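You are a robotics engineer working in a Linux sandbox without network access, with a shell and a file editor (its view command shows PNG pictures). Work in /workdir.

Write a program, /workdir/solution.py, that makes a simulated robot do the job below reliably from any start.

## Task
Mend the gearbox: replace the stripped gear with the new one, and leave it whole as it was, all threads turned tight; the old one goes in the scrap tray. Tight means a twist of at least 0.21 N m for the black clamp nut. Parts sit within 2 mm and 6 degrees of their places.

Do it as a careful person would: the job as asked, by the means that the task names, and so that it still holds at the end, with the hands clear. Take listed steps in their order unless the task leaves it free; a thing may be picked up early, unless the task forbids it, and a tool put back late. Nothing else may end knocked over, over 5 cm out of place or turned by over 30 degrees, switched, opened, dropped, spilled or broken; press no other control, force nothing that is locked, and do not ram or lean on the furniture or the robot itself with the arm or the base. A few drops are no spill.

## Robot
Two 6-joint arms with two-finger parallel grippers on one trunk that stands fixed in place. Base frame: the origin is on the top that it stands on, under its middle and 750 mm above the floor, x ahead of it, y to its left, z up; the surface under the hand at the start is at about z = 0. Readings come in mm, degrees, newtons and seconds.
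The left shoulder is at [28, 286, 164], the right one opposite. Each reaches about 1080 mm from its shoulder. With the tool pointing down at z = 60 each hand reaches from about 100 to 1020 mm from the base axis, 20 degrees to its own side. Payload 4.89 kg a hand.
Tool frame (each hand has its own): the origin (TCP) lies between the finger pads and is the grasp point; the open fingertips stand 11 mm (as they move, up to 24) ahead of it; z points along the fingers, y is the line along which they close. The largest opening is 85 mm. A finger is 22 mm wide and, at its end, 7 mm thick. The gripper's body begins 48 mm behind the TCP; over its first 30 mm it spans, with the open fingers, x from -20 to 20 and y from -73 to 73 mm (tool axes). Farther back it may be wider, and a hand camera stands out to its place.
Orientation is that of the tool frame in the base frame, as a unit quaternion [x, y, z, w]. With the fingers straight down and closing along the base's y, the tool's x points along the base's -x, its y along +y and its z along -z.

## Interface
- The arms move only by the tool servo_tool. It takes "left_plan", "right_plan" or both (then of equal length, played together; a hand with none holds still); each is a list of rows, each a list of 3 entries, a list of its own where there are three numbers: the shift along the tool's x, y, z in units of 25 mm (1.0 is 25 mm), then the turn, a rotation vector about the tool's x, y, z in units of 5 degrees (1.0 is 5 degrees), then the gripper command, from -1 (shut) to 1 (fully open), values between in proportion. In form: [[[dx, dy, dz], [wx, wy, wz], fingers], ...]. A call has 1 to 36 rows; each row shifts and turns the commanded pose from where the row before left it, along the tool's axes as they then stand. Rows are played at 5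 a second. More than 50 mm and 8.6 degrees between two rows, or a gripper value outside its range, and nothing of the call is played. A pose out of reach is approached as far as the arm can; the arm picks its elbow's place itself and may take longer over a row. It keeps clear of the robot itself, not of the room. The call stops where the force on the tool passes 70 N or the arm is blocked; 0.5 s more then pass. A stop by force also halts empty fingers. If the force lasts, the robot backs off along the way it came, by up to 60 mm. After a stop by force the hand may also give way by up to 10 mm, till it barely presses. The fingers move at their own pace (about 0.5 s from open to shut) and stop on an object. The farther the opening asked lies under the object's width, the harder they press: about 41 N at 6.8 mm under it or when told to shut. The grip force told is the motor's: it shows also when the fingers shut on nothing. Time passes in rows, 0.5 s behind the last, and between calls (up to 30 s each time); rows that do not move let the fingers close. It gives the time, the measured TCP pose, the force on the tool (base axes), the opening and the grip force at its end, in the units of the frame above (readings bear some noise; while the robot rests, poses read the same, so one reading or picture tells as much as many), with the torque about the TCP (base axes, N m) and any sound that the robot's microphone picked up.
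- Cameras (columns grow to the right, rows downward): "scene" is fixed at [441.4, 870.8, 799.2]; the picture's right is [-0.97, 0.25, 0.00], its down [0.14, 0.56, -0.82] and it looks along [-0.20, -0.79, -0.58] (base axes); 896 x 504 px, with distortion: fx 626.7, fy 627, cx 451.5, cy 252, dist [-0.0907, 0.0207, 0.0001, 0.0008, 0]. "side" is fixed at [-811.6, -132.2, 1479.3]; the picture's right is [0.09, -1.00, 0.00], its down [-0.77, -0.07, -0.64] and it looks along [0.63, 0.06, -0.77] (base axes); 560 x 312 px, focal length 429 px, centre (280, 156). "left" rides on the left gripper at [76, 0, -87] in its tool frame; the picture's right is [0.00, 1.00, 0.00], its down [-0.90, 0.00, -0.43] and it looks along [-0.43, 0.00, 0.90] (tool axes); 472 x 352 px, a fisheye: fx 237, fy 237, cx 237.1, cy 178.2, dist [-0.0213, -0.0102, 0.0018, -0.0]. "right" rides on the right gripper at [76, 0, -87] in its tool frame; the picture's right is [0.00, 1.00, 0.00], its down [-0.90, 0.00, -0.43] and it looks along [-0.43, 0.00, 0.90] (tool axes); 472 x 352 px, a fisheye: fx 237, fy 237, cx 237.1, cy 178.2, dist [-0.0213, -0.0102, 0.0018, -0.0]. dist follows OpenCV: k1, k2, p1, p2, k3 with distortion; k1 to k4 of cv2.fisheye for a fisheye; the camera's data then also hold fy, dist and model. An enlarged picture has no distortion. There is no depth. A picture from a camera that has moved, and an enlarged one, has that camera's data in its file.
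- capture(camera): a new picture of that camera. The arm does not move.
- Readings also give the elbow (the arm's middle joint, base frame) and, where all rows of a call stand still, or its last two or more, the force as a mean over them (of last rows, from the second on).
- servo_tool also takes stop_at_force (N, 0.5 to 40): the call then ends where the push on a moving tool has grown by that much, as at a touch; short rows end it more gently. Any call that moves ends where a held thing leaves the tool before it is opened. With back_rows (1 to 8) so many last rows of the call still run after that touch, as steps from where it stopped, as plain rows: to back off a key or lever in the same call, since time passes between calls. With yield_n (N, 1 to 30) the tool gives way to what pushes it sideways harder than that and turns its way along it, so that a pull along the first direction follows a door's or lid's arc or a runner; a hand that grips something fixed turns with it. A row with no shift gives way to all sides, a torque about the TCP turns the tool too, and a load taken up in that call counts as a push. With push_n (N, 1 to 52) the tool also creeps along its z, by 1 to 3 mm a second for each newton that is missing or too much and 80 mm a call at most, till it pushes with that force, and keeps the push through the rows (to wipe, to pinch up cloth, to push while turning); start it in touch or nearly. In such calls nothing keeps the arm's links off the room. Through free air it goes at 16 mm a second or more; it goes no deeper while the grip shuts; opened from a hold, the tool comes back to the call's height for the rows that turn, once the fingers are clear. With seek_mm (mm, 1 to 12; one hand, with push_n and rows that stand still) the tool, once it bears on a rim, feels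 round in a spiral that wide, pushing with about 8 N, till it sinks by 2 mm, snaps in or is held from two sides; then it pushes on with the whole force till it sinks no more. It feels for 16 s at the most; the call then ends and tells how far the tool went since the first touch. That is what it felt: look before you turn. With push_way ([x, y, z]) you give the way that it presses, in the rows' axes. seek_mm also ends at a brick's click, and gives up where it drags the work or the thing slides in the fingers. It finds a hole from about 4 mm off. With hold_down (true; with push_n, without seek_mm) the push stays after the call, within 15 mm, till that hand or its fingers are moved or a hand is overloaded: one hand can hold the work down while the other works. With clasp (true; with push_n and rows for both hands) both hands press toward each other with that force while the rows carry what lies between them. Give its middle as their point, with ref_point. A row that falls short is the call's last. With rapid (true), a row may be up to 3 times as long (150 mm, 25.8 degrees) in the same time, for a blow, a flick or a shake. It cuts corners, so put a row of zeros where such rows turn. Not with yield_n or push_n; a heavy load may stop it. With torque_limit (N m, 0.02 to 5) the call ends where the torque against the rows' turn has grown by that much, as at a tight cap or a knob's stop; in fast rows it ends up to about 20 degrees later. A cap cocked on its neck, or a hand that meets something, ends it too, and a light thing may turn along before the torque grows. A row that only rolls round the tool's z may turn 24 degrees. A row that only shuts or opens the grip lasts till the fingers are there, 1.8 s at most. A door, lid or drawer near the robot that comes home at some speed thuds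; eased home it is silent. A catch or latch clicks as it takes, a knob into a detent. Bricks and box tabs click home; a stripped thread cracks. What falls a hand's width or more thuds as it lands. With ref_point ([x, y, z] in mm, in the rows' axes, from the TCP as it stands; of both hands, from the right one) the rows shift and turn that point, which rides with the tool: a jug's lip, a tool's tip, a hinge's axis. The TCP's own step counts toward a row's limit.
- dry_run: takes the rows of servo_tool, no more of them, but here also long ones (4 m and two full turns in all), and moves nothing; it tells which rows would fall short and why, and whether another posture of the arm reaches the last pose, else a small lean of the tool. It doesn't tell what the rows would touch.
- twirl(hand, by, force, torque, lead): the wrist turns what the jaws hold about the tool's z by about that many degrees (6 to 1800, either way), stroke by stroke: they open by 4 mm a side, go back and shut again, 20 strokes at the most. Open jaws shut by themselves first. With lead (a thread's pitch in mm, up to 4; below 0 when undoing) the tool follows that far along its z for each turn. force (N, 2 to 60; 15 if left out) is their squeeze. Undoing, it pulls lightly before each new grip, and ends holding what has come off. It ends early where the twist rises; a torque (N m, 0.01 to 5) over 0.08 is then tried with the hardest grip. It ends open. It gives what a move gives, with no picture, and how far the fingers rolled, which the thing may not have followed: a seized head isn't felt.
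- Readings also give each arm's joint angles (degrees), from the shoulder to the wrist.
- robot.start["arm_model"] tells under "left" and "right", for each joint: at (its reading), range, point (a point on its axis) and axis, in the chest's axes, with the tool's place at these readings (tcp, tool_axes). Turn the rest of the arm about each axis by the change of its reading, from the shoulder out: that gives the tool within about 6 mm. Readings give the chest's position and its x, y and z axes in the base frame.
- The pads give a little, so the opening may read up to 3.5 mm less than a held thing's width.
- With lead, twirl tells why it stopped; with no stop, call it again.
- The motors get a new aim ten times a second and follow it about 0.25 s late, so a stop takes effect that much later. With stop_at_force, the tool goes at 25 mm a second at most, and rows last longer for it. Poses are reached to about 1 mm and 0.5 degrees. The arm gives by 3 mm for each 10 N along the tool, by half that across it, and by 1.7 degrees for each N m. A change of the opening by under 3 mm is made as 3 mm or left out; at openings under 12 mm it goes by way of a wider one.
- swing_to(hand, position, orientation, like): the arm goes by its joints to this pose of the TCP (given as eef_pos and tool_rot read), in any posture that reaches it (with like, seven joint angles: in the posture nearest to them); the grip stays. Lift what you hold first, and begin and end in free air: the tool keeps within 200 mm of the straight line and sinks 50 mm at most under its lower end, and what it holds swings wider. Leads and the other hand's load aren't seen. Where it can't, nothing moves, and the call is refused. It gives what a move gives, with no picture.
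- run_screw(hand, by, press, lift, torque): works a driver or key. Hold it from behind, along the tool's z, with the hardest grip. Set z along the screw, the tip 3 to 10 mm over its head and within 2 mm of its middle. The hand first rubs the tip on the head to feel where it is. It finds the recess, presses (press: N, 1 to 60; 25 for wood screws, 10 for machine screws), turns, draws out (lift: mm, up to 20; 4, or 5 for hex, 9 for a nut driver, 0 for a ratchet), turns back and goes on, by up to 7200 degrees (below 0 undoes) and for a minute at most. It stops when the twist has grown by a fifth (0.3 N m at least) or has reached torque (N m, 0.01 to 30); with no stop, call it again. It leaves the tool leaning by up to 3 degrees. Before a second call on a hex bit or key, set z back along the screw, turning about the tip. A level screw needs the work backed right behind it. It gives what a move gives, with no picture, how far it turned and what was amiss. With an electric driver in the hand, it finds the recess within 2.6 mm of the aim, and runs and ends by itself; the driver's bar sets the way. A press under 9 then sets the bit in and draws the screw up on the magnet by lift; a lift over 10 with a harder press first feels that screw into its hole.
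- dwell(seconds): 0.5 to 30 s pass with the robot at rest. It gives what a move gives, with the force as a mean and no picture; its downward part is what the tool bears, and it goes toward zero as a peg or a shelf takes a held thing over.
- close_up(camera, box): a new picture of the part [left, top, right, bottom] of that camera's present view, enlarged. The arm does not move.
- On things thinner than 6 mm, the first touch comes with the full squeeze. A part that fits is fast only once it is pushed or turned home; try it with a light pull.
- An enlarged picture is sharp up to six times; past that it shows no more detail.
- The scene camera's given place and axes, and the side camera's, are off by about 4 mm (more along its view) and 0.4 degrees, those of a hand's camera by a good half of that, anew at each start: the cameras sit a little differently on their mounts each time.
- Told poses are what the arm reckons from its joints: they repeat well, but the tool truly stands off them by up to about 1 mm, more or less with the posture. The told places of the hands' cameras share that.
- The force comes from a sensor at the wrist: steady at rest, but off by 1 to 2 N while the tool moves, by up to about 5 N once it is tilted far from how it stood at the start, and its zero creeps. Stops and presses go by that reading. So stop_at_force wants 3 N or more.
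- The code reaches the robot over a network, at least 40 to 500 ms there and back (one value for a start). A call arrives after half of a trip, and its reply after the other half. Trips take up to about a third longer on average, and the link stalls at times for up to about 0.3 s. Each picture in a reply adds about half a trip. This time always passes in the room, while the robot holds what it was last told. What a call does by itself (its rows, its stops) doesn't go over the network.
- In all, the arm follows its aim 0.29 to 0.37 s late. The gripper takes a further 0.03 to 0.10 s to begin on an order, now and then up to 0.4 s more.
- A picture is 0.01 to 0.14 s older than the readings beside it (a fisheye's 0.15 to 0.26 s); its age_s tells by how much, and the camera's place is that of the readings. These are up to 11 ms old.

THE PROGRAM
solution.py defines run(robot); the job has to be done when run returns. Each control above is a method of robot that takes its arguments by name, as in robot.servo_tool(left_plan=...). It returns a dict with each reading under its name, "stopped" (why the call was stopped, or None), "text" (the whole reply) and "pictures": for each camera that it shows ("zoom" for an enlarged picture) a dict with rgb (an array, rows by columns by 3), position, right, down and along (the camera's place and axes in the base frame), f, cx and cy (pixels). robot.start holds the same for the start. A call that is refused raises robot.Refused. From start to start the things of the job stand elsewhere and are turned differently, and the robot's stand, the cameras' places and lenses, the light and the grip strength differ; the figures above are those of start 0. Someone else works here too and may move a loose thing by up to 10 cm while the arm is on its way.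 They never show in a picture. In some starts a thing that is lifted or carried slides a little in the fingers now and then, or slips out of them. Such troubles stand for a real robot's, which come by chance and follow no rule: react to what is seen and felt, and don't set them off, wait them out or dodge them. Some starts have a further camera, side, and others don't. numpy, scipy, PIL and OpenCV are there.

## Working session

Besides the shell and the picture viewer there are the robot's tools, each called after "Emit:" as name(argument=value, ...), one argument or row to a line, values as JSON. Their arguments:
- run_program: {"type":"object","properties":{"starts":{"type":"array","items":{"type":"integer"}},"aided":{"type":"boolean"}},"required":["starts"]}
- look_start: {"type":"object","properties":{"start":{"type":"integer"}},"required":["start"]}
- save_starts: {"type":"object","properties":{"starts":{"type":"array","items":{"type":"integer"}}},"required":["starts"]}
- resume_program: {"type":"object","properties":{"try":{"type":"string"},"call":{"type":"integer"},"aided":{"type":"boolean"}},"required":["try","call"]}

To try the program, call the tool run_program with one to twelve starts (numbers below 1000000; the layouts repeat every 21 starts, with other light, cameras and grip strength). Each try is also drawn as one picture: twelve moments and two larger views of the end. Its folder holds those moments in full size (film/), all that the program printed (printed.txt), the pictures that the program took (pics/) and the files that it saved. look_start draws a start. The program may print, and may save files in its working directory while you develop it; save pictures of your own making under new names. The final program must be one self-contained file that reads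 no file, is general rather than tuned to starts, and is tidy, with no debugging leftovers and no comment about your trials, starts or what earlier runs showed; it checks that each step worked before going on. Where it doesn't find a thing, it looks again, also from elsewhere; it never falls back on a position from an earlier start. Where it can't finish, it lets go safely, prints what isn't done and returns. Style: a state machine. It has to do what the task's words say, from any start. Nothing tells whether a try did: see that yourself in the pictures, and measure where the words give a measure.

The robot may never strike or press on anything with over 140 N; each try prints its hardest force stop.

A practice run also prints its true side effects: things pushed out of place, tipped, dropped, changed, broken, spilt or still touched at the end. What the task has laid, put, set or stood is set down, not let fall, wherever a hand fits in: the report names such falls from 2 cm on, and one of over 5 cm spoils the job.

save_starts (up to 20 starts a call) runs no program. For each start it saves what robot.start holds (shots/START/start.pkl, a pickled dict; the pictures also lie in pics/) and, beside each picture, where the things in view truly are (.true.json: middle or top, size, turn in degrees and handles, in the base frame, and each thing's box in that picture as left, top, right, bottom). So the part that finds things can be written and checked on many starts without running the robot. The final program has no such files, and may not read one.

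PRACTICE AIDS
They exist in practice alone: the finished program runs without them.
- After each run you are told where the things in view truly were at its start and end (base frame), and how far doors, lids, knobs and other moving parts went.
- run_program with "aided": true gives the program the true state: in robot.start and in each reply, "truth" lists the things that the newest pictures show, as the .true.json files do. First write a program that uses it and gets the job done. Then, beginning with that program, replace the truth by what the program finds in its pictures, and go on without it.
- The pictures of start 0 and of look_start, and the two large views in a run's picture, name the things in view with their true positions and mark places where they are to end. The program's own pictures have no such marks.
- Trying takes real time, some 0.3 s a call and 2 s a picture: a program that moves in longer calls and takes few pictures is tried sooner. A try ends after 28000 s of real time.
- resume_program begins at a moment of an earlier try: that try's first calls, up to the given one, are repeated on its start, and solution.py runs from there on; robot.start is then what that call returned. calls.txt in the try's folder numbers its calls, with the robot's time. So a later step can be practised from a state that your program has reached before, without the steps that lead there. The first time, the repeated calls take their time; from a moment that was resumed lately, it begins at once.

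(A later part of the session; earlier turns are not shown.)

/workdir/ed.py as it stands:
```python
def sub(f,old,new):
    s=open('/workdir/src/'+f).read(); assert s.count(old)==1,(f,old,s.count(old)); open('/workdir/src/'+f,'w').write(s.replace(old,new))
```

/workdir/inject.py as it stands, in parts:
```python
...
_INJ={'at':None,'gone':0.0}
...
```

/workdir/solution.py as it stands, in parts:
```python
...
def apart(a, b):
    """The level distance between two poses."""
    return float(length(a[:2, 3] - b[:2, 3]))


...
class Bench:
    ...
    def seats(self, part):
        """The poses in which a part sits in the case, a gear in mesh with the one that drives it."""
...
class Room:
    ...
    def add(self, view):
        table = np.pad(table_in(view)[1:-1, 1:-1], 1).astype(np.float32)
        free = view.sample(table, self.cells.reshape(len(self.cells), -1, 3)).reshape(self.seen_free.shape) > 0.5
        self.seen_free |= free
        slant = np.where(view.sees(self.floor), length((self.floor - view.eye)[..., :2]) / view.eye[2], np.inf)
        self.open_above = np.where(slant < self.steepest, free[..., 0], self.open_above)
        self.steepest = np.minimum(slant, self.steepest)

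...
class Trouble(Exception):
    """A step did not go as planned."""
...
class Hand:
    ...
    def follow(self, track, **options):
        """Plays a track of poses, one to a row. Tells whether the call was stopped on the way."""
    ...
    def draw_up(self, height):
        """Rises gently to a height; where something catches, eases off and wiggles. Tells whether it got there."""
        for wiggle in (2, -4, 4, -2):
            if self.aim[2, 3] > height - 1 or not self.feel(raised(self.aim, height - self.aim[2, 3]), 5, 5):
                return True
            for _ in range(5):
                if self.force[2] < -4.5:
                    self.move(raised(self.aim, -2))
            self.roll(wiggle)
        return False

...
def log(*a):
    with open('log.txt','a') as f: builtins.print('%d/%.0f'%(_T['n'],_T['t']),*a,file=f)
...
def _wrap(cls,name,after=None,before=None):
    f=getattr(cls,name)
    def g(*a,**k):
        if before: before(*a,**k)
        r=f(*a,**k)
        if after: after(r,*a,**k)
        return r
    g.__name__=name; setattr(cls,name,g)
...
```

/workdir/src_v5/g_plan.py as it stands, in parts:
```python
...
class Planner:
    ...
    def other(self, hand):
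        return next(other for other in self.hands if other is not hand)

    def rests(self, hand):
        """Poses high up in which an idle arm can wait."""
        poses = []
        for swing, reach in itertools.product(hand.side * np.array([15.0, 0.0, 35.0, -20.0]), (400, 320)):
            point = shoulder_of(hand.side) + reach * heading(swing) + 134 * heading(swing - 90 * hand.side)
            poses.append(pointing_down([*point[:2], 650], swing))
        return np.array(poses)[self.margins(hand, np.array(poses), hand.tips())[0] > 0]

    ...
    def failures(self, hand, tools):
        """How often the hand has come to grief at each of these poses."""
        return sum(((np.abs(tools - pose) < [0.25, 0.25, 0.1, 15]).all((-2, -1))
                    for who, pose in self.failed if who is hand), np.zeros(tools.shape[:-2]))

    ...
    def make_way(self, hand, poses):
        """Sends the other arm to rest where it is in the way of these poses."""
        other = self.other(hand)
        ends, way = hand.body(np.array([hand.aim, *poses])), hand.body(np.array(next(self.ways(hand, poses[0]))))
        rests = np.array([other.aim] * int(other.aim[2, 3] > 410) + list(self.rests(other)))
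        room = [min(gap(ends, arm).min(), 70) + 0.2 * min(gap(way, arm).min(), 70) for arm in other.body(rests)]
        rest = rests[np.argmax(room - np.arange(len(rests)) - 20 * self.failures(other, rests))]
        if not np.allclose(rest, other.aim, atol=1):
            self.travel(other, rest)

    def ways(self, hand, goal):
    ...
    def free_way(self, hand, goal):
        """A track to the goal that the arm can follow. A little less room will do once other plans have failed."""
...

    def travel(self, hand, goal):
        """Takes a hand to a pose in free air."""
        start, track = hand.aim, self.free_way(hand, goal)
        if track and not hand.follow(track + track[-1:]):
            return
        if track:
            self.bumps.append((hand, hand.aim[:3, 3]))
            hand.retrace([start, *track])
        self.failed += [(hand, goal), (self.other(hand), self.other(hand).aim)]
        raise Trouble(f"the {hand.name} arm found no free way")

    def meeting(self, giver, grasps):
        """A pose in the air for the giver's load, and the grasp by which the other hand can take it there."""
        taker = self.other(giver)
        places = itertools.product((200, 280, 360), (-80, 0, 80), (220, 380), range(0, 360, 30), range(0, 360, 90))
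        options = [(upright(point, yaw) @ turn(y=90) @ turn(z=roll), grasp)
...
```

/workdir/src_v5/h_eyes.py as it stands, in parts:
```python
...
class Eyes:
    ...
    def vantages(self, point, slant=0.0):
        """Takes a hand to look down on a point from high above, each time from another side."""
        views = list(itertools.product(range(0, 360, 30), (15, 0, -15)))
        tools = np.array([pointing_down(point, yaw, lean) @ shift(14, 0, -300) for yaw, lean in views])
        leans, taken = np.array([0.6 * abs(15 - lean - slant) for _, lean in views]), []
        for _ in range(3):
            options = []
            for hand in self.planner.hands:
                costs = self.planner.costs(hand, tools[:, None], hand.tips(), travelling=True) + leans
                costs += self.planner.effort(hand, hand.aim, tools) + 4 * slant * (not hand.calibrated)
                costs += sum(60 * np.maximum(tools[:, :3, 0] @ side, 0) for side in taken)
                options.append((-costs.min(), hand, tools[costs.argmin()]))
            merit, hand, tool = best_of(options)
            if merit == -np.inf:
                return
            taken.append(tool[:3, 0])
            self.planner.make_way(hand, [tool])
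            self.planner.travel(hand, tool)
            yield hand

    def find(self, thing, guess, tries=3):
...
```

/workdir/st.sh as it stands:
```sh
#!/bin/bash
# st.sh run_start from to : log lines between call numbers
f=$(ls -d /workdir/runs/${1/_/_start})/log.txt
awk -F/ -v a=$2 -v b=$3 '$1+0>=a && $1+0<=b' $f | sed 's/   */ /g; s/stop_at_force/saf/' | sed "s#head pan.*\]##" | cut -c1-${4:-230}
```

```bash
cd /workdir; grep -B9 -A3 "PRINT.*slipped" runs/030_start318/log.txt runs/030_start325/log.txt | grep -v " loc " | sed 's/runs.030_start//; s/log.txt//; s/   */ /g' | cut -c1-220; grep "STATE\|PRINT\|sightings\|sort_in" runs/030_start325/log.txt | sed -n '/slipped/,/STATE lift/p' | sed 's/   */ /g' | cut -c1-250
```

```text
318/-258/495 l 3 (450.6 298.9 46.9) q118 F (0.1 0.8 -0.5) T0.00 op 50.3 0.0
318/-258/495 settle (-0.03 -0.56 0.40) (0.14 -0.21 0.14)
318/-259/497 l 5 {'stop_at_force': 6} (450.7 298.9 29.1) q118 F (-0.2 0.3 -0.2) T-0.01 op 50.3 0.0
318/-260/499 l 1 (450.7 298.9 29.4) q118 F (0.3 0.4 -0.3) T0.01 op 37.8 35.3
318/-260/499 STATE lift cover case left cpu85
318/-261/501 l 6 (450.3 298.7 152.6) q118 F (0.3 0.5 -1.6) T-0.01 op 37.8 35.7
318/-261/501 STATE aim cover case left cpu85
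318/-263/504 r 10 (388.2 -156.8 649.4) q0 F (-1.0 0.9 0.7) T0.00 op 85.0 0.0
318/-265/507 l 25 (451.0 298.7 305.0) q118 F (-0.6 0.1 -0.5) T-0.01 op 0.0 28.8 heard: thud stopped in row 4 (left hand): the held thing left the tool; the commanded pose is now the measured one
318/:265/507 PRINT aim: the cover slipped out of the fingers
318/-265/507 STATE recover cover case left cpu86
318/-266/509 l 1 (451.0 298.7 305.0) q118 F (-0.7 0.6 -0.4) T-0.01 op 85.0 0.1
318/-266/509 STATE search cover table left cpu86
--
318/-299/616 plan left lean 0 w 38 (452.4 301.8 28.5) y-59.6 t180.0 taker None
318/-300/620 l 5 (452.5 302.2 46.1) q118 F (-0.3 0.4 -0.3) T0.01 op 50.3 0.0
318/-301/620 sight cover None (452.7 301.7 0.0) y30.3 t0.0 err (0.0 -0.4 0.0) y0 truetilt 0
318/-301/620 settle (-0.15 0.52 -0.40) (-0.06 -0.10 -0.14)
318/-302/622 l 5 {'stop_at_force': 6} (452.7 301.7 28.2) q118 F (-1.0 0.8 -0.5) T0.01 op 50.3 0.0
318/-303/624 l 1 (452.7 301.7 28.4) q118 F (-0.6 0.7 -0.5) T-0.01 op 37.8 35.3
318/-303/624 STATE lift cover case left cpu148
318/-304/626 l 6 (452.0 301.5 133.0) q118 F (-0.3 0.6 -0.7) T-0.01 op 0.0 26.0 stopped in row 5 (left hand): the held thing left the tool; the commanded pose is now the measured one
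318/:304/626 PRINT lift: the cover slipped out of the fingers
318/-304/626 STATE recover cover case left cpu148
318/-305/628 l 5 {'stop_at_force': 5} (452.3 301.4 152.0) q118 F (-0.7 0.5 -0.1) T-0.02 op 0.0 26.5
318/-306/630 l 1 (452.3 301.4 151.9) q118 F (-0.8 0.3 -0.3) T0.00 op 85.0 0.1
--
325/-121/263 sight cover None (226.9 -323.9 76.0) y-53.8 t0.0 err (1.0 -0.1 0.0) y0 truetilt 0
325/-121/263 STATE take cover table left cpu56
325/-121/263 plan left lean 0 w 38 (226.9 -323.9 104.5) y36.2 t180.0 taker None
325/-122/267 l 2 (226.4 -324.0 123.4) q-76 F (-0.5 0.3 1.0) T0.01 op 50.4 0.1
325/-122/267 settle (-0.47 -0.10 0.90) (-0.22 -0.07 -0.42)
325/-123/269 l 5 {'stop_at_force': 6} (226.3 -324.1 104.7) q-77 F (-0.7 0.0 0.6) T0.00 op 50.4 0.1
325/-124/271 l 1 (226.3 -324.1 104.9) q-77 F (-0.2 0.8 3.7) T-0.01 op 37.9 41.9
325/-124/271 STATE lift cover table left cpu56
325/-125/273 l 11 {'stop_at_force': 5} (226.2 -323.7 151.9) q-77 F (-0.7 0.0 0.1) T-0.02 op 0.0 33.3 stopped in row 11 (left hand): the held thing left the tool; the commanded pose is now the measured one
325/:125/273 PRINT lift: the cover slipped out of the fingers
325/-125/273 STATE recover cover table left cpu56
325/-126/275 l 1 (226.3 -323.8 151.8) q-77 F (-0.8 -0.2 0.3) T-0.01 op 85.2 0.0
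325/-126/275 STATE search cover table left cpu56
125/273 PRINT lift: the cover slipped out of the fingers
125/273 STATE recover cover table left cpu56
126/275 STATE search cover table left cpu56
135/288 PRINT search: the right arm found no free way
135/288 STATE recover cover table left cpu56
136/290 STATE search cover table left cpu56
147/311 sightings cover v24 | 0.60 (227.1 -325.3 101.1) y-54.3 t13.0 err (1.1 -0.4 -0.3) y-0 truetilt 13 | 0.20 (378.2 -207.6 60.9) y90.3 t115.9 err (178.5 58.4 -37.6) y144 truetilt 13
148/311 PRINT search: the right arm found no free way
148/311 STATE recover cover table left cpu95
149/343 STATE search cover table left cpu95
162/366 sightings cover v27 | 0.64 (227.6 -325.3 101.6) y-53.2 t13.8 err (0.9 -0.8 -0.2) y1 truetilt 13 | 0.22 (380.5 -206.1 49.1) y112.8 t157.1 err (187.5 65.6 -67.0) y167 truetilt 13
163/366 PRINT search: the right arm found no free way
163/366 STATE recover cover table left cpu123
164/396 STATE search cover table left cpu123
175/414 sightings cover v30 | 0.59 (226.9 -325.7 100.8) y-54.3 t13.6 err (0.9 -0.8 -0.9) y-0 truetilt 13 | 0.14 (382.8 -205.8 37.3) y-142.0 t20.4 err (197.1 110.4 -47.2) y-88 truetilt 13
184/460 PRINT search: the right arm found no free way
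184/460 STATE recover cover table left cpu167
185/462 STATE search cover table left cpu168
196/485 sightings cover v35 | 0.64 (227.3 -325.4 100.6) y-53.3 t13.5 err (0.7 -0.9 -1.1) y1 truetilt 13 | 0.24 (192.5 -280.8 68.5) y117.4 t148.3 err (-5.1 -5.8 -55.2) y171 truetilt 13
211/535 sightings cover v38 | 0.66 (227.3 -325.4 101.0) y-53.3 t13.7 err (0.7 -0.9 -0.8) y1 truetilt 13 | 0.13 (247.8 -299.5 127.0) y48.4 t128.4 err (32.6 -15.0 -3.9) y102 truetilt 13
211/535 sort_in cover askew (227.3 -325.4 101.0) y-53.3 t13.7 err (0.7 -0.9 -0.8) y1 truetilt 13
211/535 STATE approach cover table left cpu223
215/572 STATE take cover table left cpu227
218/577 STATE lift cover table left cpu227
```

```bash
cd /workdir && ./st.sh 030_325 126 212 200 | grep -v " loc \|sightings\|STATE"; cat debug.py | head -40
```

```text
126/275 l 1 (226.3 -323.8 151.8) q-77 F (-0.8 -0.2 0.3) T-0.01 op 85.2 0.0
128/278 l 8 (306.3 -277.5 338.1) q-95 F (-1.9 -0.1 -0.3) T0.03 op 85.2 0.0
131/282 r 8 (403.7 -374.5 649.3) q-0 F (-0.7 -0.7 -0.8) T-0.01 op 85.2 0.1
133/288 l 23 (282.5 -292.0 345.1) q87 F (-1.1 -0.1 -0.4) T0.01 op 85.2 0.1
135/288 DRY right hand would fall short: row 11 (row 11: the arm would meet the other arm; short by 4.0 mm and 1.0 degrees; no clear posture reaches the last pose from here; it does with the tool turn
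135/288 PRINT search: the right arm found no free way
136/290 l 1 (282.5 -292.0 345.1) q87 F (-1.2 -0.3 -0.3) T0.02 op 85.2 0.1
138/296 l 23 (306.0 -277.9 338.0) q-95 F (-1.3 -0.3 -0.6) T0.02 op 85.2 0.0
141/303 l 27 (259.7 -268.0 345.1) q120 F (-1.7 -0.5 -0.3) T0.03 op 85.2 0.1
144/306 r 6 (314.5 -185.2 649.4) q-0 F (-0.6 -0.6 -0.8) T-0.02 op 85.2 0.2
146/311 l 16 (181.3 -244.7 338.2) q9 F (-1.0 -0.3 0.2) T0.02 op 85.2 0.1
148/311 DRY right hand would fall short: row 2 (row 2: the arm would meet the other arm; short by 10.0 mm and 0.0 degrees; no clear posture reaches the last pose from here; it does with the tool turne
148/311 PRINT search: the right arm found no free way
149/343 l 1 (181.3 -244.7 338.1) q9 F (-1.2 -0.2 -0.1) T0.03 op 85.2 0.0
151/347 l 16 (305.8 -277.7 337.7) q-95 F (-1.6 -0.4 -0.1) T0.04 op 85.2 0.1
154/351 r 10 (403.4 -374.4 649.1) q-0 F (-1.3 -0.2 -0.4) T-0.02 op 85.2 0.0
156/358 l 27 (258.9 -267.4 345.0) q120 F (-1.6 0.6 -0.4) T0.06 op 85.2 0.0
159/361 r 4 (379.9 -286.1 649.5) q0 F (-0.6 -1.2 0.4) T-0.01 op 85.2 0.1
161/366 l 20 (219.4 -311.6 351.4) q7 F (-0.2 -0.5 -0.1) T0.00 op 85.2 0.1
163/366 DRY right hand would fall short: row 3 (row 3: the arm would meet the other arm; short by 18.0 mm and 3.0 degrees; no clear posture reaches the last pose from here; it does with the tool turne
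163/366 PRINT search: the right arm found no free way
164/396 l 1 (219.5 -311.5 351.4) q7 F (-0.2 -0.2 -0.1) T-0.01 op 85.2 0.0
166/399 l 6 (277.9 -168.4 337.8) q30 F (-0.8 -0.4 0.7) T-0.01 op 85.2 0.0
169/404 l 16 (435.9 -168.7 337.4) q-109 F (-1.9 -0.3 -0.4) T0.03 op 85.2 0.1
172/407 r 5 (481.1 -395.0 649.3) q-0 F (-1.5 -0.1 -0.7) T0.00 op 85.2 0.0
174/414 l 27 (350.4 -226.8 351.7) q115 F (-0.5 0.3 0.7) T-0.01 op 85.2 0.1
177/451 l 27 (305.5 -278.2 394.5) q-95 F (-1.2 0.2 -0.5) T0.03 op 85.2 0.1
180/454 r 4 (459.4 -286.1 649.2) q0 F (-1.1 -0.4 -0.5) T0.00 op 85.2 0.0
182/460 l 23 (281.6 -292.1 401.4) q87 F (-1.1 0.2 -0.2) T0.03 op 85.2 0.0
184/460 DRY right hand would fall short: row 2 (row 2: the arm would meet the other arm; short by 15.0 mm and 0.0 degrees; no clear posture reaches the last pose from here)
184/460 PRINT search: the right arm found no free way
185/462 l 1 (281.7 -292.1 401.4) q87 F (-1.2 0.3 -0.4) T0.03 op 85.2 0.1
187/469 l 30 (142.5 -135.6 338.2) q-57 F (-0.9 -0.8 -0.1) T0.04 op 85.2 0.0
190/472 r 5 (315.0 -185.4 649.7) q0 F (-0.3 -1.0 -0.4) T-0.01 op 85.2 0.0
192/478 l 20 (152.1 -182.7 345.3) q93 F (-1.4 0.5 -0.2) T0.04 op 85.2 0.0
195/485 l 27 (188.1 -214.3 338.2) q-119 F (-1.2 0.3 -0.2) T0.02 op 85.2 0.0
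198/516 r 5 (460.5 -287.2 649.2) q-0 F (-0.9 -0.1 -0.1) T-0.02 op 85.2 0.1
200/518 l 5 (305.5 -277.8 394.3) q-95 F (-2.2 -0.3 -0.3) T0.03 op 85.2 0.1
203/521 r 4 (403.3 -374.0 649.4) q0 F (-1.7 0.0 -0.7) T-0.01 op 85.2 0.1
205/528 l 27 (258.5 -267.8 401.5) q120 F (-0.9 -0.6 0.0) T0.02 op 85.2 0.0
208/531 r 4 (379.9 -286.4 649.5) q0 F (-0.6 -0.7 -1.0) T-0.01 op 85.2 0.1
210/535 l 16 (180.5 -245.0 394.4) q9 F (-0.3 -0.4 0.0) T0.01 op 85.2 0.1
211/535 sort_in cover askew (227.3 -325.4 101.0) y-53.3 t13.7 err (0.7 -0.9 -0.8) y1 truetilt 13
211/535 plan left lean 0 w 38 (223.5 -319.8 128.7) y36.6 t166.3 taker None


# ======================= development wrapper
import builtins, pickle, time as _time, os as _os, traceback as _tb
_T={'t':0.0,'n':0,'pic':0,'truth':{}, 'cpu':_time.process_time()}
def log(*a):
    with open('log.txt','a') as f: builtins.print('%d/%.0f'%(_T['n'],_T['t']),*a,file=f)
def print(*a):
    log('PRINT',*a); builtins.print(*a)
def _f(v,n=1): return '('+' '.join('%.*f'%(n,x) for x in v)+')'
def _ps(T): return '%s y%.1f t%.1f'%(_f(T[:3,3]),yaw_of(T),tilt_of(T))
class _Robot:
    def __init__(s,r): s._r=r; s.start=r.start; s.Refused=r.Refused
    def __getattr__(s,name):
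        f=getattr(s._r,name)
        def g(**k):
            o=f(**k); _T['n']+=1; _T['t']=o.get('time') or _T['t']
            if name=='servo_tool':
                h='left' if 'left_plan' in k else 'right'
                log('   ',h[0],len(k[h+'_plan']),{a:b for a,b in k.items() if 'plan' not in a and a!='push_way'} or '',_f(o[h+'_eef_pos']),'q%.0f'%o[h+'_joint angles'][6],'F',_f(o[h+'_wrist_force']),'T%.2f'%o[h+'_wrist_torque'][2],'op',o[h+'_opening'],o[h+'_finger_force'],
                    *[l.replace("the force on the tool changed by as much as was asked; the commanded pose now lies on the row's line, as far along as the tool got",'touch')[:260] for l in o['text'].split('\n') if not l.startswith(('time','left_','right_','chest','right joints','left joints'))])
            if name=='dry_run' and 'fall short' in o['text']: log('    DRY',o['text'][:200])
            if o.get('truth'): _T['truth']={t['name']:t for t in o['truth']}
            return o
        return g
_N={'gearbox':'gearbox case','pinion':'brass pinion','output gear':'orange output gear','cover':'clear gearbox cover','clamp nut':'black clamp nut'}
def _err(th,pose=None):
    t=_T['truth'].get(_N.get(th.name,th.name)); pose=th.pose if pose is None else pose
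    if not t or pose is None: return ''
    return 'err %s y%.0f truetilt %s'%(_f(carried(pose,[th.middle,0,th.size[2]/2])-t['centre']),wrap(yaw_of(pose)-t['yaw'],th.period or 1e-3),t['tilt'])
def _wrap(cls,name,after=None,before=None):
    f=getattr(cls,name)
    def g(*a,**k):
        if before: before(*a,**k)
        r=f(*a,**k)
        if after: after(r,*a,**k)
        return r
    g.__name__=name; setattr(cls,name,g)
def _saveview(v,hand,*a):
    _T['pic']+=1; v.id=_T['pic']
```

```bash
cd /workdir && python3 - <<'EOF'
from ed import sub
sub('g_plan.py','''        rest = rests[np.argmax(room - np.arange(len(rests)) - 20 * self.failures(other, rests))]
        if not np.allclose(rest, other.aim, atol=1):
            self.travel(other, rest)
''','''        ranked = np.argsort(np.arange(len(rests)) + 20 * self.failures(other, rests) - room)
        choices = [rests[index] for index in ranked[:4] if room[index] >= min(room[ranked[0]], 40)]
        if not any(np.allclose(rest, other.aim, atol=1) or self.gets_to(other, rest) for rest in choices):
            raise Trouble(f"the {other.name} arm cannot make way")
''')
sub('g_plan.py','''    def travel(self, hand, goal):
        """Takes a hand to a pose in free air."""
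        start, track = hand.aim, self.free_way(hand, goal)
        if track and not hand.follow(track + track[-1:]):
            return
''','''    def gets_to(self, hand, goal):
        """Tries to take a hand to a pose in free air; tells whether it got there."""
        start, track = hand.aim, self.free_way(hand, goal)
        if track and not hand.follow(track + track[-1:]):
            return True
''')
sub('g_plan.py','''self.other(hand).aim)]
        raise Trouble(f"the {hand.name} arm found no free way")
''','''self.other(hand).aim)]
        return False

    def travel(self, hand, goal):
        if not self.gets_to(hand, goal):
            raise Trouble(f"the {hand.name} arm found no free way")
''')
sub('h_eyes.py','''        for _ in range(3):
            options = []''','''        for _ in range(5):
            options = []''')
sub('h_eyes.py','''            if merit == -np.inf:
                return
            taken.append(tool[:3, 0])
            self.planner.make_way(hand, [tool])
            self.planner.travel(hand, tool)
            yield hand
''','''            if merit == -np.inf or len(taken) == 3:
                return
            self.planner.make_way(hand, [tool])
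            if self.planner.gets_to(hand, tool):
                taken.append(tool[:3, 0])
                yield hand
''')
EOF
cat > x9.py <<'EOF'

def _lift(m):
    if not hasattr(m,'rng'):
        m.rng=np.random.default_rng(int(m.robot.start['pictures']['left']['rgb'].sum())); m.done=set()
    _INJ['at']=None; _INJ['gone']=0
    if m.part is m.bench.cover and m.goal not in m.done and m.part.place!='askew':
        m.done.add(m.goal)
        far=apart(m.part.pose,m.bench.seats(m.part)[0])
        _INJ['at']=m.rng.uniform(45,200) if m.goal=='table' else 124+m.rng.uniform(max(far-170,0),far)
        log('DROP AT',_INJ['at'])
_wrap(Mender,'lift',before=_lift)
EOF
./build.sh && OMP_NUM_THREADS=1 timeout 500 python3 mock.py 10 12 13 2>&1 | tail -5 | cut -c1-200; cat inject.py x9.py >> solution.py
```

```text
2121 solution.py
10 OK t514 n222 cpu66 -190.0 32 21 50 78 3 cla:l>(570,-20) cov:l>(550,100) out:l>(250,-160) str:l>(310,120) str:r15>s new:l>c out:l>c cov:l>c cla:l>c
12 OK t588 n308 cpu44 -330.0 84 23 84 26 11 cla:r>(270,-40) cov:r15>(210,-100) out:r15>(270,40) str:r>(290,140) str:l45>s new:l30>(290,220) new:r15>c out:r15>c cov:r15>c cla:r>c
13 OK t496 n219 cpu47 -190.0 24 22 50 68 9 cla:l>(450,-20) cov:l>(530,-20) out:l>(350,-60) str:l>(230,40) str:r15>s new:l>c out:l>c cov:l>c cla:l>c
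```

Emit:
run_program(
  starts=[336,337,339,341,343,346,347,348,349,351,353,355],
  aided=true,
)

```text
start 336: the program ran to its end; ended at 892 s after 489 calls; force stops 0; side effects: none; picture: runs/031_start336/film.png
truly, at the start (base frame, mm): gearbox case middle [142.0, -8.0, 45.0], turned -72.0 degrees; brass pinion middle [125.0, 45.0, 59.0], turned -72.0 degrees; new gear middle [238.0, 250.0, 14.0], turned -83.0 degrees; orange output gear middle [152.0, -38.0, 82.0], turned -72.0 degrees; clear gearbox cover middle [142.0, -8.0, 84.0], turned -72.0 degrees; black clamp nut middle [137.0, 7.0, 93.0], turned -72.0 degrees; stripped gear middle [137.0, 7.0, 64.0], turned -72.0 degrees; gears scrap top [212.0, -373.0, 4.0], turned -73.0 degrees; gearbox leaflet middle [468.0, -90.0, 133.0], turned -99.0 degrees
truly, at the end (base frame, mm): gearbox case middle [139.0, -12.0, 45.0], turned -70.0 degrees; brass pinion middle [120.0, 41.0, 59.0], turned -70.0 degrees; new gear middle [133.0, 3.0, 64.0], turned -71.0 degrees; orange output gear middle [149.0, -42.0, 82.0], turned -70.0 degrees; clear gearbox cover middle [138.0, -12.0, 84.0], turned -70.0 degrees; black clamp nut middle [133.0, 3.0, 93.0], turned -169.0 degrees; stripped gear middle [186.0, -355.0, 14.0], turned -13.0 degrees; gears scrap top [212.0, -373.0, 4.0], turned -73.0 degrees
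set_down: the cover slipped out of the fingers
aim: the cover slipped out of the fingers
The gearbox is mended; its nut was turned to 0.31 N m.

start 337: the program ran to its end; ended at 1172 s after 508 calls; force stops 0; side effects: none; picture: runs/031_start337/film.png
truly, at the start (base frame, mm): gearbox case middle [199.0, 56.0, 45.0], turned -116.0 degrees; brass pinion middle [224.0, 106.0, 59.0], turned -116.0 degrees; new gear middle [206.0, 311.0, 14.0], turned -89.0 degrees; orange output gear middle [185.0, 27.0, 82.0], turned -116.0 degrees; clear gearbox cover middle [199.0, 56.0, 84.0], turned -116.0 degrees; black clamp nut middle [206.0, 70.0, 93.0], turned -116.0 degrees; stripped gear middle [206.0, 70.0, 64.0], turned -116.0 degrees; gears scrap top [230.0, -295.0, 4.0], turned -64.0 degrees; gearbox leaflet middle [435.0, 66.0, 133.0], turned -91.0 degrees; spares tray middle [210.0, 311.0, 21.0], turned -89.0 degrees; blue t-shirt middle [311.0, 572.0, 28.0], its own corners (two of the hem, then the upper outer ends) [[252.0, 520.0, 2.0], [290.0, 608.0, 1.0], [369.0, 508.0, 1.0], [327.0, 525.0, 37.0]], the middle of its top edge [335.0, 535.0, 29.0], 22% lying open
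truly, at the end (base frame, mm): gearbox case middle [198.0, 55.0, 45.0], turned -116.0 degrees; brass pinion middle [223.0, 105.0, 59.0], turned -116.0 degrees; new gear middle [205.0, 69.0, 64.0], turned -116.0 degrees; orange output gear middle [184.0, 26.0, 82.0], turned -116.0 degrees; clear gearbox cover middle [198.0, 55.0, 84.0], turned -116.0 degrees; black clamp nut middle [205.0, 69.0, 93.0], turned -170.0 degrees; stripped gear middle [223.0, -297.0, 14.0], turned -125.0 degrees; gears scrap top [230.0, -295.0, 4.0], turned -64.0 degrees
set_down: the cover slipped out of the fingers
aim: the cover slipped out of the fingers
approach: the clamp nut is not where it was expected
search: the right arm cannot make way
take: the fingers did not get hold of the clamp nut
The gearbox is mended; its nut was turned to 0.35 N m.

start 339: the program ran to its end; ended at 936 s after 471 calls; force stops 0; side effects: none; picture: runs/031_start339/film.png
truly, at the start (base frame, mm): gearbox case middle [153.0, -75.0, 45.0], turned -86.0 degrees; brass pinion middle [149.0, -19.0, 59.0], turned -86.0 degrees; new gear middle [205.0, 223.0, 14.0], turned -124.0 degrees; orange output gear middle [156.0, -107.0, 82.0], turned -86.0 degrees; clear gearbox cover middle [153.0, -75.0, 84.0], turned -86.0 degrees; black clamp nut middle [152.0, -59.0, 93.0], turned -86.0 degrees; stripped gear middle [152.0, -59.0, 64.0], turned -86.0 degrees; gears scrap top [198.0, -375.0, 4.0], turned -96.0 degrees; gearbox leaflet middle [468.0, -100.0, 133.0], turned -77.0 degrees; green plug middle [376.0, -646.0, 11.0], turned -180.0 degrees; green plug middle [332.0, -646.0, 11.0], turned 180.0 degrees; red plug middle [294.0, -648.0, 10.0], turned -180.0 degrees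; red plug middle [250.0, -648.0, 10.0], turned -180.0 degrees; scrap tray middle [198.0, -375.0, 26.0], turned -96.0 degrees; blue plug middle [212.0, -648.0, 9.0], turned -180.0 degrees; green lead middle [354.0, -748.0, 7.0]
truly, at the end (base frame, mm): gearbox case middle [152.0, -73.0, 45.0], turned -85.0 degrees; brass pinion middle [147.0, -17.0, 59.0], turned -85.0 degrees; new gear middle [151.0, -56.0, 64.0], turned -85.0 degrees; orange output gear middle [155.0, -104.0, 82.0], turned 5.0 degrees; clear gearbox cover middle [152.0, -73.0, 84.0], turned -85.0 degrees; black clamp nut middle [151.0, -57.0, 93.0], turned 39.0 degrees; stripped gear middle [204.0, -392.0, 14.0], turned -157.0 degrees; gears scrap top [198.0, -375.0, 4.0], turned -96.0 degrees
set_down: the cover slipped out of the fingers
aim: the cover slipped out of the fingers
The gearbox is mended; its nut was turned to 0.36 N m.

start 341: the program ran to its end; ended at 1639 s after 564 calls; force stops 0; side effects: none; picture: runs/031_start341/film.png
truly, at the start (base frame, mm): gearbox case middle [193.0, -38.0, 45.0], turned -108.0 degrees; brass pinion middle [210.0, 15.0, 59.0], turned -108.0 degrees; new gear middle [217.0, 178.0, 14.0], turned -89.0 degrees; orange output gear middle [183.0, -69.0, 82.0], turned -108.0 degrees; clear gearbox cover middle [193.0, -38.0, 84.0], turned -108.0 degrees; black clamp nut middle [198.0, -23.0, 93.0], turned -108.0 degrees; stripped gear middle [198.0, -23.0, 64.0], turned -108.0 degrees; gears scrap top [212.0, -426.0, 4.0], turned -77.0 degrees; gearbox leaflet middle [445.0, -160.0, 133.0], turned -91.0 degrees; green plug middle [376.0, -647.0, 11.0], turned -180.0 degrees; green plug middle [332.0, -647.0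, 11.0], turned 180.0 degrees
truly, at the end (base frame, mm): gearbox case middle [192.0, -39.0, 45.0], turned -108.0 degrees; brass pinion middle [210.0, 15.0, 59.0], turned -108.0 degrees; new gear middle [197.0, -23.0, 64.0], turned -108.0 degrees; orange output gear middle [183.0, -69.0, 82.0], turned -108.0 degrees; clear gearbox cover middle [276.0, 64.0, 12.0], turned -75.0 degrees; black clamp nut middle [369.0, 281.0, 13.0], turned -142.0 degrees; stripped gear middle [199.0, -447.0, 14.0], turned 164.0 degrees; gears scrap top [212.0, -426.0, 4.0], turned -77.0 degrees
set_down: the cover slipped out of the fingers
aim: the cover slipped out of the fingers
approach: the cover cannot be taken as it lies
approach: the cover cannot be taken as it lies
approach: the cover cannot be taken as it lies
approach: the cover cannot be taken as it lies
approach: the cover cannot be taken as it lies
search: the right arm cannot make way
approach: the cover cannot be taken as it lies
search: the cover is not to be seen
approach: the cover cannot be taken as it lies
Not done: the cover is not in its place; the clamp nut is not in its place; the clamp nut has not been tightened.

start 343: the program ran to its end; ended at 2425 s after 766 calls; force stops 0; side effects: none; picture: runs/031_start343/film.png
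truly, at the start (base frame, mm): gearbox case middle [188.0, -148.0, 45.0], turned -47.0 degrees; brass pinion middle [149.0, -107.0, 59.0], turned -47.0 degrees; new gear middle [216.0, 191.0, 14.0], turned -106.0 degrees; orange output gear middle [210.0, -171.0, 82.0], turned -47.0 degrees; clear gearbox cover middle [188.0, -148.0, 84.0], turned -47.0 degrees; black clamp nut middle [177.0, -136.0, 93.0], turned -47.0 degrees; stripped gear middle [177.0, -136.0, 64.0], turned -47.0 degrees; gears scrap top [211.0, -351.0, 4.0], turned -78.0 degrees; gearbox leaflet middle [470.0, -79.0, 133.0], turned -104.0 degrees; green plug middle [376.0, -596.0, 11.0], turned -180.0 degrees; green plug middle [332.0, -596.0, 11.0], turned 180.0 degrees; red plug middle [294.0, -598.0, 10.0], turned -180.0 degrees; green lead middle [354.0, -698.0, 7.0]; red plug middle [250.0, -598.0, 10.0], turned -180.0 degrees; red lead middle [272.0, -699.0, 7.0]; blue plug middle [212.0, -598.0, 9.0], turned -180.0 degrees
truly, at the end (base frame, mm): gearbox case middle [188.0, -148.0, 45.0], turned -47.0 degrees; brass pinion middle [149.0, -106.0, 59.0], turned -20.0 degrees; new gear middle [176.0, -136.0, 64.0], turned 120.0 degrees; orange output gear middle [210.0, -171.0, 82.0], turned 48.0 degrees; clear gearbox cover middle [188.0, -148.0, 84.0], turned -47.0 degrees; black clamp nut middle [38.0, 65.0, 15.0], turned -29.0 degrees; stripped gear middle [218.0, -330.0, 14.0], turned -76.0 degrees; gears scrap top [211.0, -351.0, 4.0], turned -78.0 degrees; spares tray middle [219.0, 196.0, 21.0], turned -107.0 degrees
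set_down: the cover slipped out of the fingers
set_down: the cover slipped out of the fingers
take: the output gear is not where it was expected
seat: the output gear did not go home
aim: the cover slipped out of the fingers
approach: the clamp nut is not where it was expected
search: the clamp nut is not to be seen
search: the clamp nut is not to be seen
search: the clamp nut is not to be seen
search: the clamp nut is not to be seen
approach: no hand reaches the clamp nut
approach: no hand reaches the clamp nut
approach: no hand reaches the clamp nut
search: the left arm cannot make way
search: the left arm cannot make way
withdraw: the left arm cannot make way
withdraw: the left arm cannot make way
withdraw: the left arm cannot make way
withdraw: the left arm cannot make way
withdraw: the left arm cannot make way
Not done: the clamp nut is not in its place; the clamp nut has not been tightened.

start 346: the program ran to its end; ended at 1025 s after 488 calls; force stops 0; side effects: none; picture: runs/031_start346/film.png
truly, at the start (base frame, mm): gearbox case middle [208.0, -298.0, 45.0], turned -54.0 degrees; brass pinion middle [174.0, -253.0, 59.0], turned -54.0 degrees; new gear middle [233.0, -20.0, 14.0], turned -93.0 degrees; orange output gear middle [227.0, -324.0, 82.0], turned -54.0 degrees; clear gearbox cover middle [208.0, -298.0, 84.0], turned -54.0 degrees; black clamp nut middle [198.0, -285.0, 93.0], turned -54.0 degrees; stripped gear middle [198.0, -285.0, 64.0], turned -54.0 degrees; gears scrap top [198.0, -607.0, 4.0], turned -110.0 degrees; gearbox leaflet middle [482.0, -312.0, 133.0], turned -72.0 degrees; spares tray middle [237.0, -21.0, 21.0], turned -93.0 degrees; scrap tray middle [198.0, -607.0, 26.0], turned -110.0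 degrees
truly, at the end (base frame, mm): gearbox case middle [206.0, -296.0, 45.0], turned -54.0 degrees; brass pinion middle [173.0, -251.0, 59.0], turned -54.0 degrees; new gear middle [197.0, -283.0, 64.0], turned -143.0 degrees; orange output gear middle [225.0, -322.0, 82.0], turned 126.0 degrees; clear gearbox cover middle [207.0, -296.0, 84.0], turned -53.0 degrees; black clamp nut middle [197.0, -283.0, 93.0], turned -122.0 degrees; stripped gear middle [206.0, -632.0, 14.0], turned 70.0 degrees; gears scrap top [198.0, -607.0, 4.0], turned -110.0 degrees
set_down: the cover slipped out of the fingers
aim: the cover slipped out of the fingers
The gearbox is mended; its nut was turned to 0.34 N m.

start 347: the program ran to its end; ended at 2196 s after 720 calls; force stops 0; side effects: none; picture: runs/031_start347/film.png
truly, at the start (base frame, mm): gearbox case middle [119.0, -156.0, 45.0], turned -19.0 degrees; brass pinion middle [66.0, -138.0, 59.0], turned -19.0 degrees; new gear middle [201.0, 186.0, 14.0], turned -99.0 degrees; orange output gear middle [149.0, -167.0, 82.0], turned -19.0 degrees; clear gearbox cover middle [119.0, -156.0, 84.0], turned -19.0 degrees; black clamp nut middle [104.0, -151.0, 93.0], turned -19.0 degrees; stripped gear middle [104.0, -151.0, 64.0], turned -19.0 degrees; gears scrap top [198.0, -381.0, 4.0], turned -94.0 degrees; gearbox leaflet middle [427.0, -112.0, 133.0], turned -86.0 degrees; green plug middle [376.0, -596.0, 11.0], turned -180.0 degrees; green plug middle [332.0, -596.0, 11.0], turned 180.0 degrees; red plug middle [294.0, -598.0, 10.0], turned -180.0 degrees; red plug middle [250.0, -598.0, 10.0], turned -180.0 degrees; green lead middle [354.0, -698.0, 7.0]; blue plug middle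 [212.0, -598.0, 9.0], turned -180.0 degrees; scrap tray middle [198.0, -381.0, 26.0], turned -94.0 degrees
truly, at the end (base frame, mm): gearbox case middle [118.0, -155.0, 45.0], turned -20.0 degrees; brass pinion middle [65.0, -136.0, 59.0], turned -20.0 degrees; new gear middle [103.0, -149.0, 64.0], turned -110.0 degrees; orange output gear middle [148.0, -166.0, 82.0], turned 70.0 degrees; clear gearbox cover middle [432.0, 176.0, 6.0], turned 22.0 degrees; black clamp nut middle [209.0, -20.0, 13.0], turned 74.0 degrees; stripped gear middle [179.0, -357.0, 14.0], turned 26.0 degrees; gears scrap top [198.0, -381.0, 4.0], turned -94.0 degrees
set_down: the cover slipped out of the fingers
search: the right arm cannot make way
set_down: the cover slipped out of the fingers
aim: the cover slipped out of the fingers
search: the right arm cannot make way
search: the cover is not to be seen
search: the cover is not to be seen
approach: the cover cannot be taken as it lies
approach: the cover cannot be taken as it lies
approach: the cover cannot be taken as it lies
approach: the cover cannot be taken as it lies
approach: the cover cannot be taken as it lies
approach: the cover cannot be taken as it lies
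Not done: the cover is not in its place; the clamp nut is not in its place; the clamp nut has not been tightened.

start 348: the program ran to its end; ended at 1599 s after 428 calls; force stops 0; side effects: none; picture: runs/031_start348/film.png
truly, at the start (base frame, mm): gearbox case middle [214.0, 450.0, 45.0], turned 97.0 degrees; brass pinion middle [221.0, 395.0, 59.0], turned 97.0 degrees; new gear middle [93.0, 162.0, 14.0], turned 84.0 degrees; orange output gear middle [210.0, 482.0, 82.0], turned 97.0 degrees; clear gearbox cover middle [214.0, 450.0, 84.0], turned 97.0 degrees; black clamp nut middle [216.0, 435.0, 93.0], turned 97.0 degrees; stripped gear middle [216.0, 435.0, 64.0], turned 97.0 degrees; gears scrap top [88.0, 740.0, 4.0], turned 112.0 degrees
truly, at the end (base frame, mm): gearbox case middle [214.0, 449.0, 45.0], turned 97.0 degrees; brass pinion middle [221.0, 394.0, 59.0], turned 97.0 degrees; new gear middle [93.0, 162.0, 14.0], turned 84.0 degrees; orange output gear middle [268.0, 80.0, 17.0], turned 97.0 degrees; clear gearbox cover middle [242.0, 257.0, 8.0], turned -26.0 degrees; black clamp nut middle [271.0, -60.0, 13.0], turned 59.0 degrees; stripped gear middle [265.0, 840.0, 10.0], turned -158.0 degrees; gears scrap top [88.0, 740.0, 4.0], turned 112.0 degrees
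set_down: the cover slipped out of the fingers
search: the left arm cannot make way
set_down: the scrap tray is not where it was expected
search: the scrap tray is not to be seen
search: the scrap tray is not to be seen
search: the scrap tray is not to be seen
search: the scrap tray is not to be seen
search: the scrap tray is not to be seen
search: the scrap tray is not to be seen
search: the scrap tray is not to be seen
search: the scrap tray is not to be seen
search: the scrap tray is not to be seen
search: the scrap tray is not to be seen
Not done: the stripped gear is not in the scrap tray; the new gear is not in its place; the output gear is not in its place; the cover is not in its place; the clamp nut is not in its place; the clamp nut has not been tightened.

start 349: the program ran to its end; ended at 2802 s after 919 calls; force stops 0; side effects: none; picture: runs/031_start349/film.png
truly, at the start (base frame, mm): gearbox case middle [246.0, -289.0, 45.0], turned -97.0 degrees; brass pinion middle [253.0, -233.0, 59.0], turned -97.0 degrees; new gear middle [214.0, -92.0, 14.0], turned -86.0 degrees; orange output gear middle [242.0, -321.0, 82.0], turned -97.0 degrees; clear gearbox cover middle [246.0, -289.0, 84.0], turned -97.0 degrees; black clamp nut middle [248.0, -273.0, 93.0], turned -97.0 degrees; stripped gear middle [248.0, -273.0, 64.0], turned -97.0 degrees; gears scrap top [231.0, -629.0, 4.0], turned -113.0 degrees; gearbox leaflet middle [470.0, -330.0, 133.0], turned -97.0 degrees; scrap tray middle [231.0, -629.0, 26.0], turned -113.0 degrees; spares tray middle [218.0, -92.0, 21.0], turned -86.0 degrees; green plug middle [376.0, -846.0, 11.0], turned -180.0 degrees; green plug middle [332.0, -846.0, 11.0], turned 180.0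 degrees; red plug middle [294.0, -848.0, 10.0], turned -180.0 degrees; red plug middle [250.0, -848.0, 10.0], turned -180.0 degrees
truly, at the end (base frame, mm): gearbox case middle [246.0, -289.0, 45.0], turned -97.0 degrees; brass pinion middle [253.0, -233.0, 59.0], turned -96.0 degrees; new gear middle [248.0, -273.0, 64.0], turned -98.0 degrees; orange output gear middle [242.0, -321.0, 82.0], turned -97.0 degrees; clear gearbox cover middle [246.0, -289.0, 84.0], turned -97.0 degrees; black clamp nut middle [12.0, 43.0, 15.0], turned 0.0 degrees; stripped gear middle [233.0, -655.0, 14.0], turned 67.0 degrees; gears scrap top [231.0, -629.0, 4.0], turned -113.0 degrees
set_down: the cover slipped out of the fingers
take: the cover is not where it was expected
aim: the cover slipped out of the fingers
lift: the cover slipped out of the fingers
approach: the clamp nut is not where it was expected
search: the clamp nut is not to be seen
search: the clamp nut is not to be seen
search: the clamp nut is not to be seen
search: the clamp nut is not to be seen
search: the clamp nut is not to be seen
search: the clamp nut is not to be seen
search: the clamp nut is not to be seen
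search: the clamp nut is not to be seen
search: the clamp nut is not to be seen
Not done: the clamp nut is not in its place; the clamp nut has not been tightened.

start 351: the program ran to its end; ended at 1013 s after 461 calls; force stops 0; side effects: none; picture: runs/031_start351/film.png
truly, at the start (base frame, mm): gearbox case middle [153.0, -49.0, 45.0], turned -60.0 degrees; brass pinion middle [124.0, -1.0, 59.0], turned -60.0 degrees; new gear middle [201.0, 214.0, 14.0], turned -76.0 degrees; orange output gear middle [169.0, -77.0, 82.0], turned -60.0 degrees; clear gearbox cover middle [153.0, -49.0, 84.0], turned -60.0 degrees; black clamp nut middle [145.0, -36.0, 93.0], turned -60.0 degrees; stripped gear middle [145.0, -36.0, 64.0], turned -60.0 degrees; gears scrap top [236.0, -285.0, 4.0], turned -69.0 degrees; gearbox leaflet middle [414.0, 90.0, 133.0], turned -91.0 degrees; green plug middle [376.0, -546.0, 11.0], turned -180.0 degrees; green plug middle [332.0, -546.0, 11.0], turned 180.0 degrees; red plug middle [294.0, -548.0, 10.0], turned -180.0 degrees; green lead middle [354.0, -648.0, 7.0]; red plug middle [250.0, -548.0, 10.0], turned -180.0 degrees; red lead middle [272.0, -649.0, 7.0]; blue plug middle [212.0, -548.0, 9.0], turned -180.0 degrees
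truly, at the end (base frame, mm): gearbox case middle [151.0, -51.0, 45.0], turned -60.0 degrees; brass pinion middle [123.0, -2.0, 59.0], turned -60.0 degrees; new gear middle [144.0, -37.0, 64.0], turned 31.0 degrees; orange output gear middle [168.0, -78.0, 82.0], turned -60.0 degrees; clear gearbox cover middle [151.0, -51.0, 84.0], turned -59.0 degrees; black clamp nut middle [143.0, -37.0, 93.0], turned -37.0 degrees; stripped gear middle [231.0, -285.0, 14.0], turned -68.0 degrees; gears scrap top [236.0, -285.0, 4.0], turned -69.0 degrees
set_down: the cover slipped out of the fingers
set_down: the right arm found no free way
aim: the cover slipped out of the fingers
set_down: the right arm found no free way
The gearbox is mended; its nut was turned to 0.34 N m.

start 353: the program ran to its end; ended at 1130 s after 531 calls; force stops 0; side effects: none; picture: runs/031_start353/film.png
truly, at the start (base frame, mm): gearbox case middle [475.0, 190.0, 45.0], turned 79.0 degrees; brass pinion middle [465.0, 135.0, 59.0], turned 79.0 degrees; new gear middle [388.0, -149.0, 14.0], turned 88.0 degrees; orange output gear middle [481.0, 221.0, 82.0], turned 79.0 degrees; clear gearbox cover middle [475.0, 190.0, 84.0], turned 79.0 degrees; black clamp nut middle [472.0, 174.0, 93.0], turned 79.0 degrees; stripped gear middle [472.0, 174.0, 64.0], turned 79.0 degrees; gears scrap top [393.0, 406.0, 4.0], turned 62.0 degrees; scrap tray middle [393.0, 406.0, 26.0], turned 62.0 degrees; spares tray middle [384.0, -148.0, 21.0], turned 88.0 degrees; gearbox leaflet middle [181.0, 19.0, 133.0], turned 87.0 degrees
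truly, at the end (base frame, mm): gearbox case middle [474.0, 190.0, 45.0], turned 79.0 degrees; brass pinion middle [464.0, 135.0, 59.0], turned 79.0 degrees; new gear middle [471.0, 174.0, 64.0], turned 79.0 degrees; orange output gear middle [480.0, 222.0, 82.0], turned 159.0 degrees; clear gearbox cover middle [474.0, 191.0, 84.0], turned 79.0 degrees; black clamp nut middle [471.0, 174.0, 93.0], turned -155.0 degrees; stripped gear middle [392.0, 410.0, 14.0], turned 122.0 degrees; gears scrap top [393.0, 406.0, 4.0], turned 62.0 degrees
set_down: the cover slipped out of the fingers
lift: the output gear slipped out of the fingers
aim: the cover slipped out of the fingers
aim: the gearbox is not where it was expected
aim: the gearbox is not where it was expected
The gearbox is mended; its nut was turned to 0.34 N m.

start 355: the program ran to its end; ended at 851 s after 395 calls; force stops 0; side effects: none; picture: runs/031_start355/film.png
truly, at the start (base frame, mm): gearbox case middle [197.0, 3.0, 45.0], turned -107.0 degrees; brass pinion middle [213.0, 57.0, 59.0], turned -107.0 degrees; new gear middle [206.0, 229.0, 14.0], turned -107.0 degrees; orange output gear middle [188.0, -27.0, 82.0], turned -107.0 degrees; clear gearbox cover middle [197.0, 3.0, 84.0], turned -107.0 degrees; black clamp nut middle [202.0, 18.0, 93.0], turned -107.0 degrees; stripped gear middle [202.0, 18.0, 64.0], turned -107.0 degrees; gears scrap top [222.0, -291.0, 4.0], turned -87.0 degrees; gearbox leaflet middle [472.0, 109.0, 133.0], turned -93.0 degrees; scrap tray middle [222.0, -291.0, 26.0], turned -87.0 degrees; green plug middle [376.0, -547.0, 11.0], turned -180.0 degrees; spares tray middle [209.0, 227.0, 21.0], turned -107.0 degrees
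truly, at the end (base frame, mm): gearbox case middle [196.0, 3.0, 45.0], turned -107.0 degrees; brass pinion middle [213.0, 56.0, 59.0], turned -107.0 degrees; new gear middle [201.0, 18.0, 64.0], turned -107.0 degrees; orange output gear middle [187.0, -28.0, 82.0], turned -107.0 degrees; clear gearbox cover middle [197.0, 3.0, 84.0], turned -107.0 degrees; black clamp nut middle [201.0, 18.0, 93.0], turned -150.0 degrees; stripped gear middle [218.0, -296.0, 14.0], turned -86.0 degrees; gears scrap top [222.0, -291.0, 4.0], turned -87.0 degrees
set_down: the cover slipped out of the fingers
aim: the cover slipped out of the fingers
The gearbox is mended; its nut was turned to 0.31 N m.
```

```bash
cd /workdir; grep -n "PRINT\|STATE" runs/031_start348/log.txt | sed -n '/scrap tray is not where/,+8p' | cut -c1-150; grep -B12 "PRINT set_down: the scrap" runs/031_start348/log.txt | sed 's/   */ /g' | cut -c1-200; ls runs/031_start348 | grep pkl | tail -50 | tr '\n' ' '; cat sv3.py
```

```text
485:319/643 PRINT set_down: the scrap tray is not where it was expected
486:319/643 STATE recover stripped gear scrap left cpu169
487:319/643 STATE set_down stripped gear table left cpu169
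497:324/657 STATE release stripped gear table left cpu170
504:328/661 STATE search stripped gear table left cpu171
510:336/755 PRINT search: the scrap tray is not to be seen
511:336/755 STATE recover stripped gear table left cpu274
513:337/773 STATE search stripped gear table left cpu274
519:345/835 PRINT search: the scrap tray is not to be seen
313/630 l 1 (289.0 -130.1 35.2) q132 F (-1.2 1.1 -0.6) T0.09 op 26.7 35.8
313/630 STATE lift stripped gear scrap left cpu167
314/632 l 6 (288.7 -129.9 152.0) q132 F (-1.1 1.2 -1.6) T0.09 op 26.7 35.9
314/632 STATE set_down stripped gear scrap left cpu167
316/642 l 36 (111.1 732.4 152.7) q-62 F (0.4 1.1 0.6) T0.09 op 26.7 36.6
317/643 l 1 (111.1 732.4 152.4) q-62 F (0.3 1.1 0.5) T0.10 op 26.7 36.2
318/643 loc v47 n1060 share 0.54 (103.1 731.9 117.0) y-67.9 t1.5 d (2.2 0.8 -0.1) 0.5
318/643 loc v47 n1060 share 0.55 (102.9 731.9 116.9) y-67.9 t2.0 d (2.1 0.7 -0.2) 0.5
318/643 loc v47 n1060 share 0.55 (102.9 731.9 116.9) y-67.9 t2.0 d (2.1 0.7 2.7) 0.5
318/643 loc v47 n1060 share 0.56 (102.9 731.9 116.9) y-67.9 t2.0 d (2.1 0.7 5.7) 0.5
318/643 loc v47 n1060 share 0.56 (102.9 731.9 116.9) y-67.9 t2.0 d (2.1 0.7 8.7) 0.5
318/643 sight_load 1.5 hold (-19.3 0.5 30.7) (103.1 731.9 117.0) y-67.9 t1.5 err (0.3 0.9 0.1) y0 truetilt 2
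319/643 PRINT set_down: the scrap tray is not where it was expected
v001.pkl v002.pkl v003.pkl v004.pkl v005.pkl v006.pkl v007.pkl v008.pkl v009.pkl v010.pkl v011.pkl v012.pkl v013.pkl v014.pkl v015.pkl v016.pkl v017.pkl v018.pkl v019.pkl v020.pkl v021.pkl v022.pkl v023.pkl v024.pkl v025.pkl v026.pkl v027.pkl v028.pkl v029.pkl v030.pkl v031.pkl v032.pkl v033.pkl v034.pkl v035.pkl v036.pkl v037.pkl v038.pkl v039.pkl v040.pkl v041.pkl v042.pkl v043.pkl v044.pkl v045.pkl v046.pkl v047.pkl v048.pkl v049.pkl v050.pkl from dev import *
ims=[];lab=[]
for a in sys.argv[2:]:
    r,ks=a.split(':')
    for k in ks.split(','):
        v=loadv('runs/%s/v%03d.pkl'%(r.replace('_','_start'),int(k))); ims.append(cv2.resize(draw(v,[],1),(400,400))); lab.append(r[4:]+':'+k)
cv2.imwrite('v/a.jpg',mont(ims,int(sys.argv[1]),None,lab))
```

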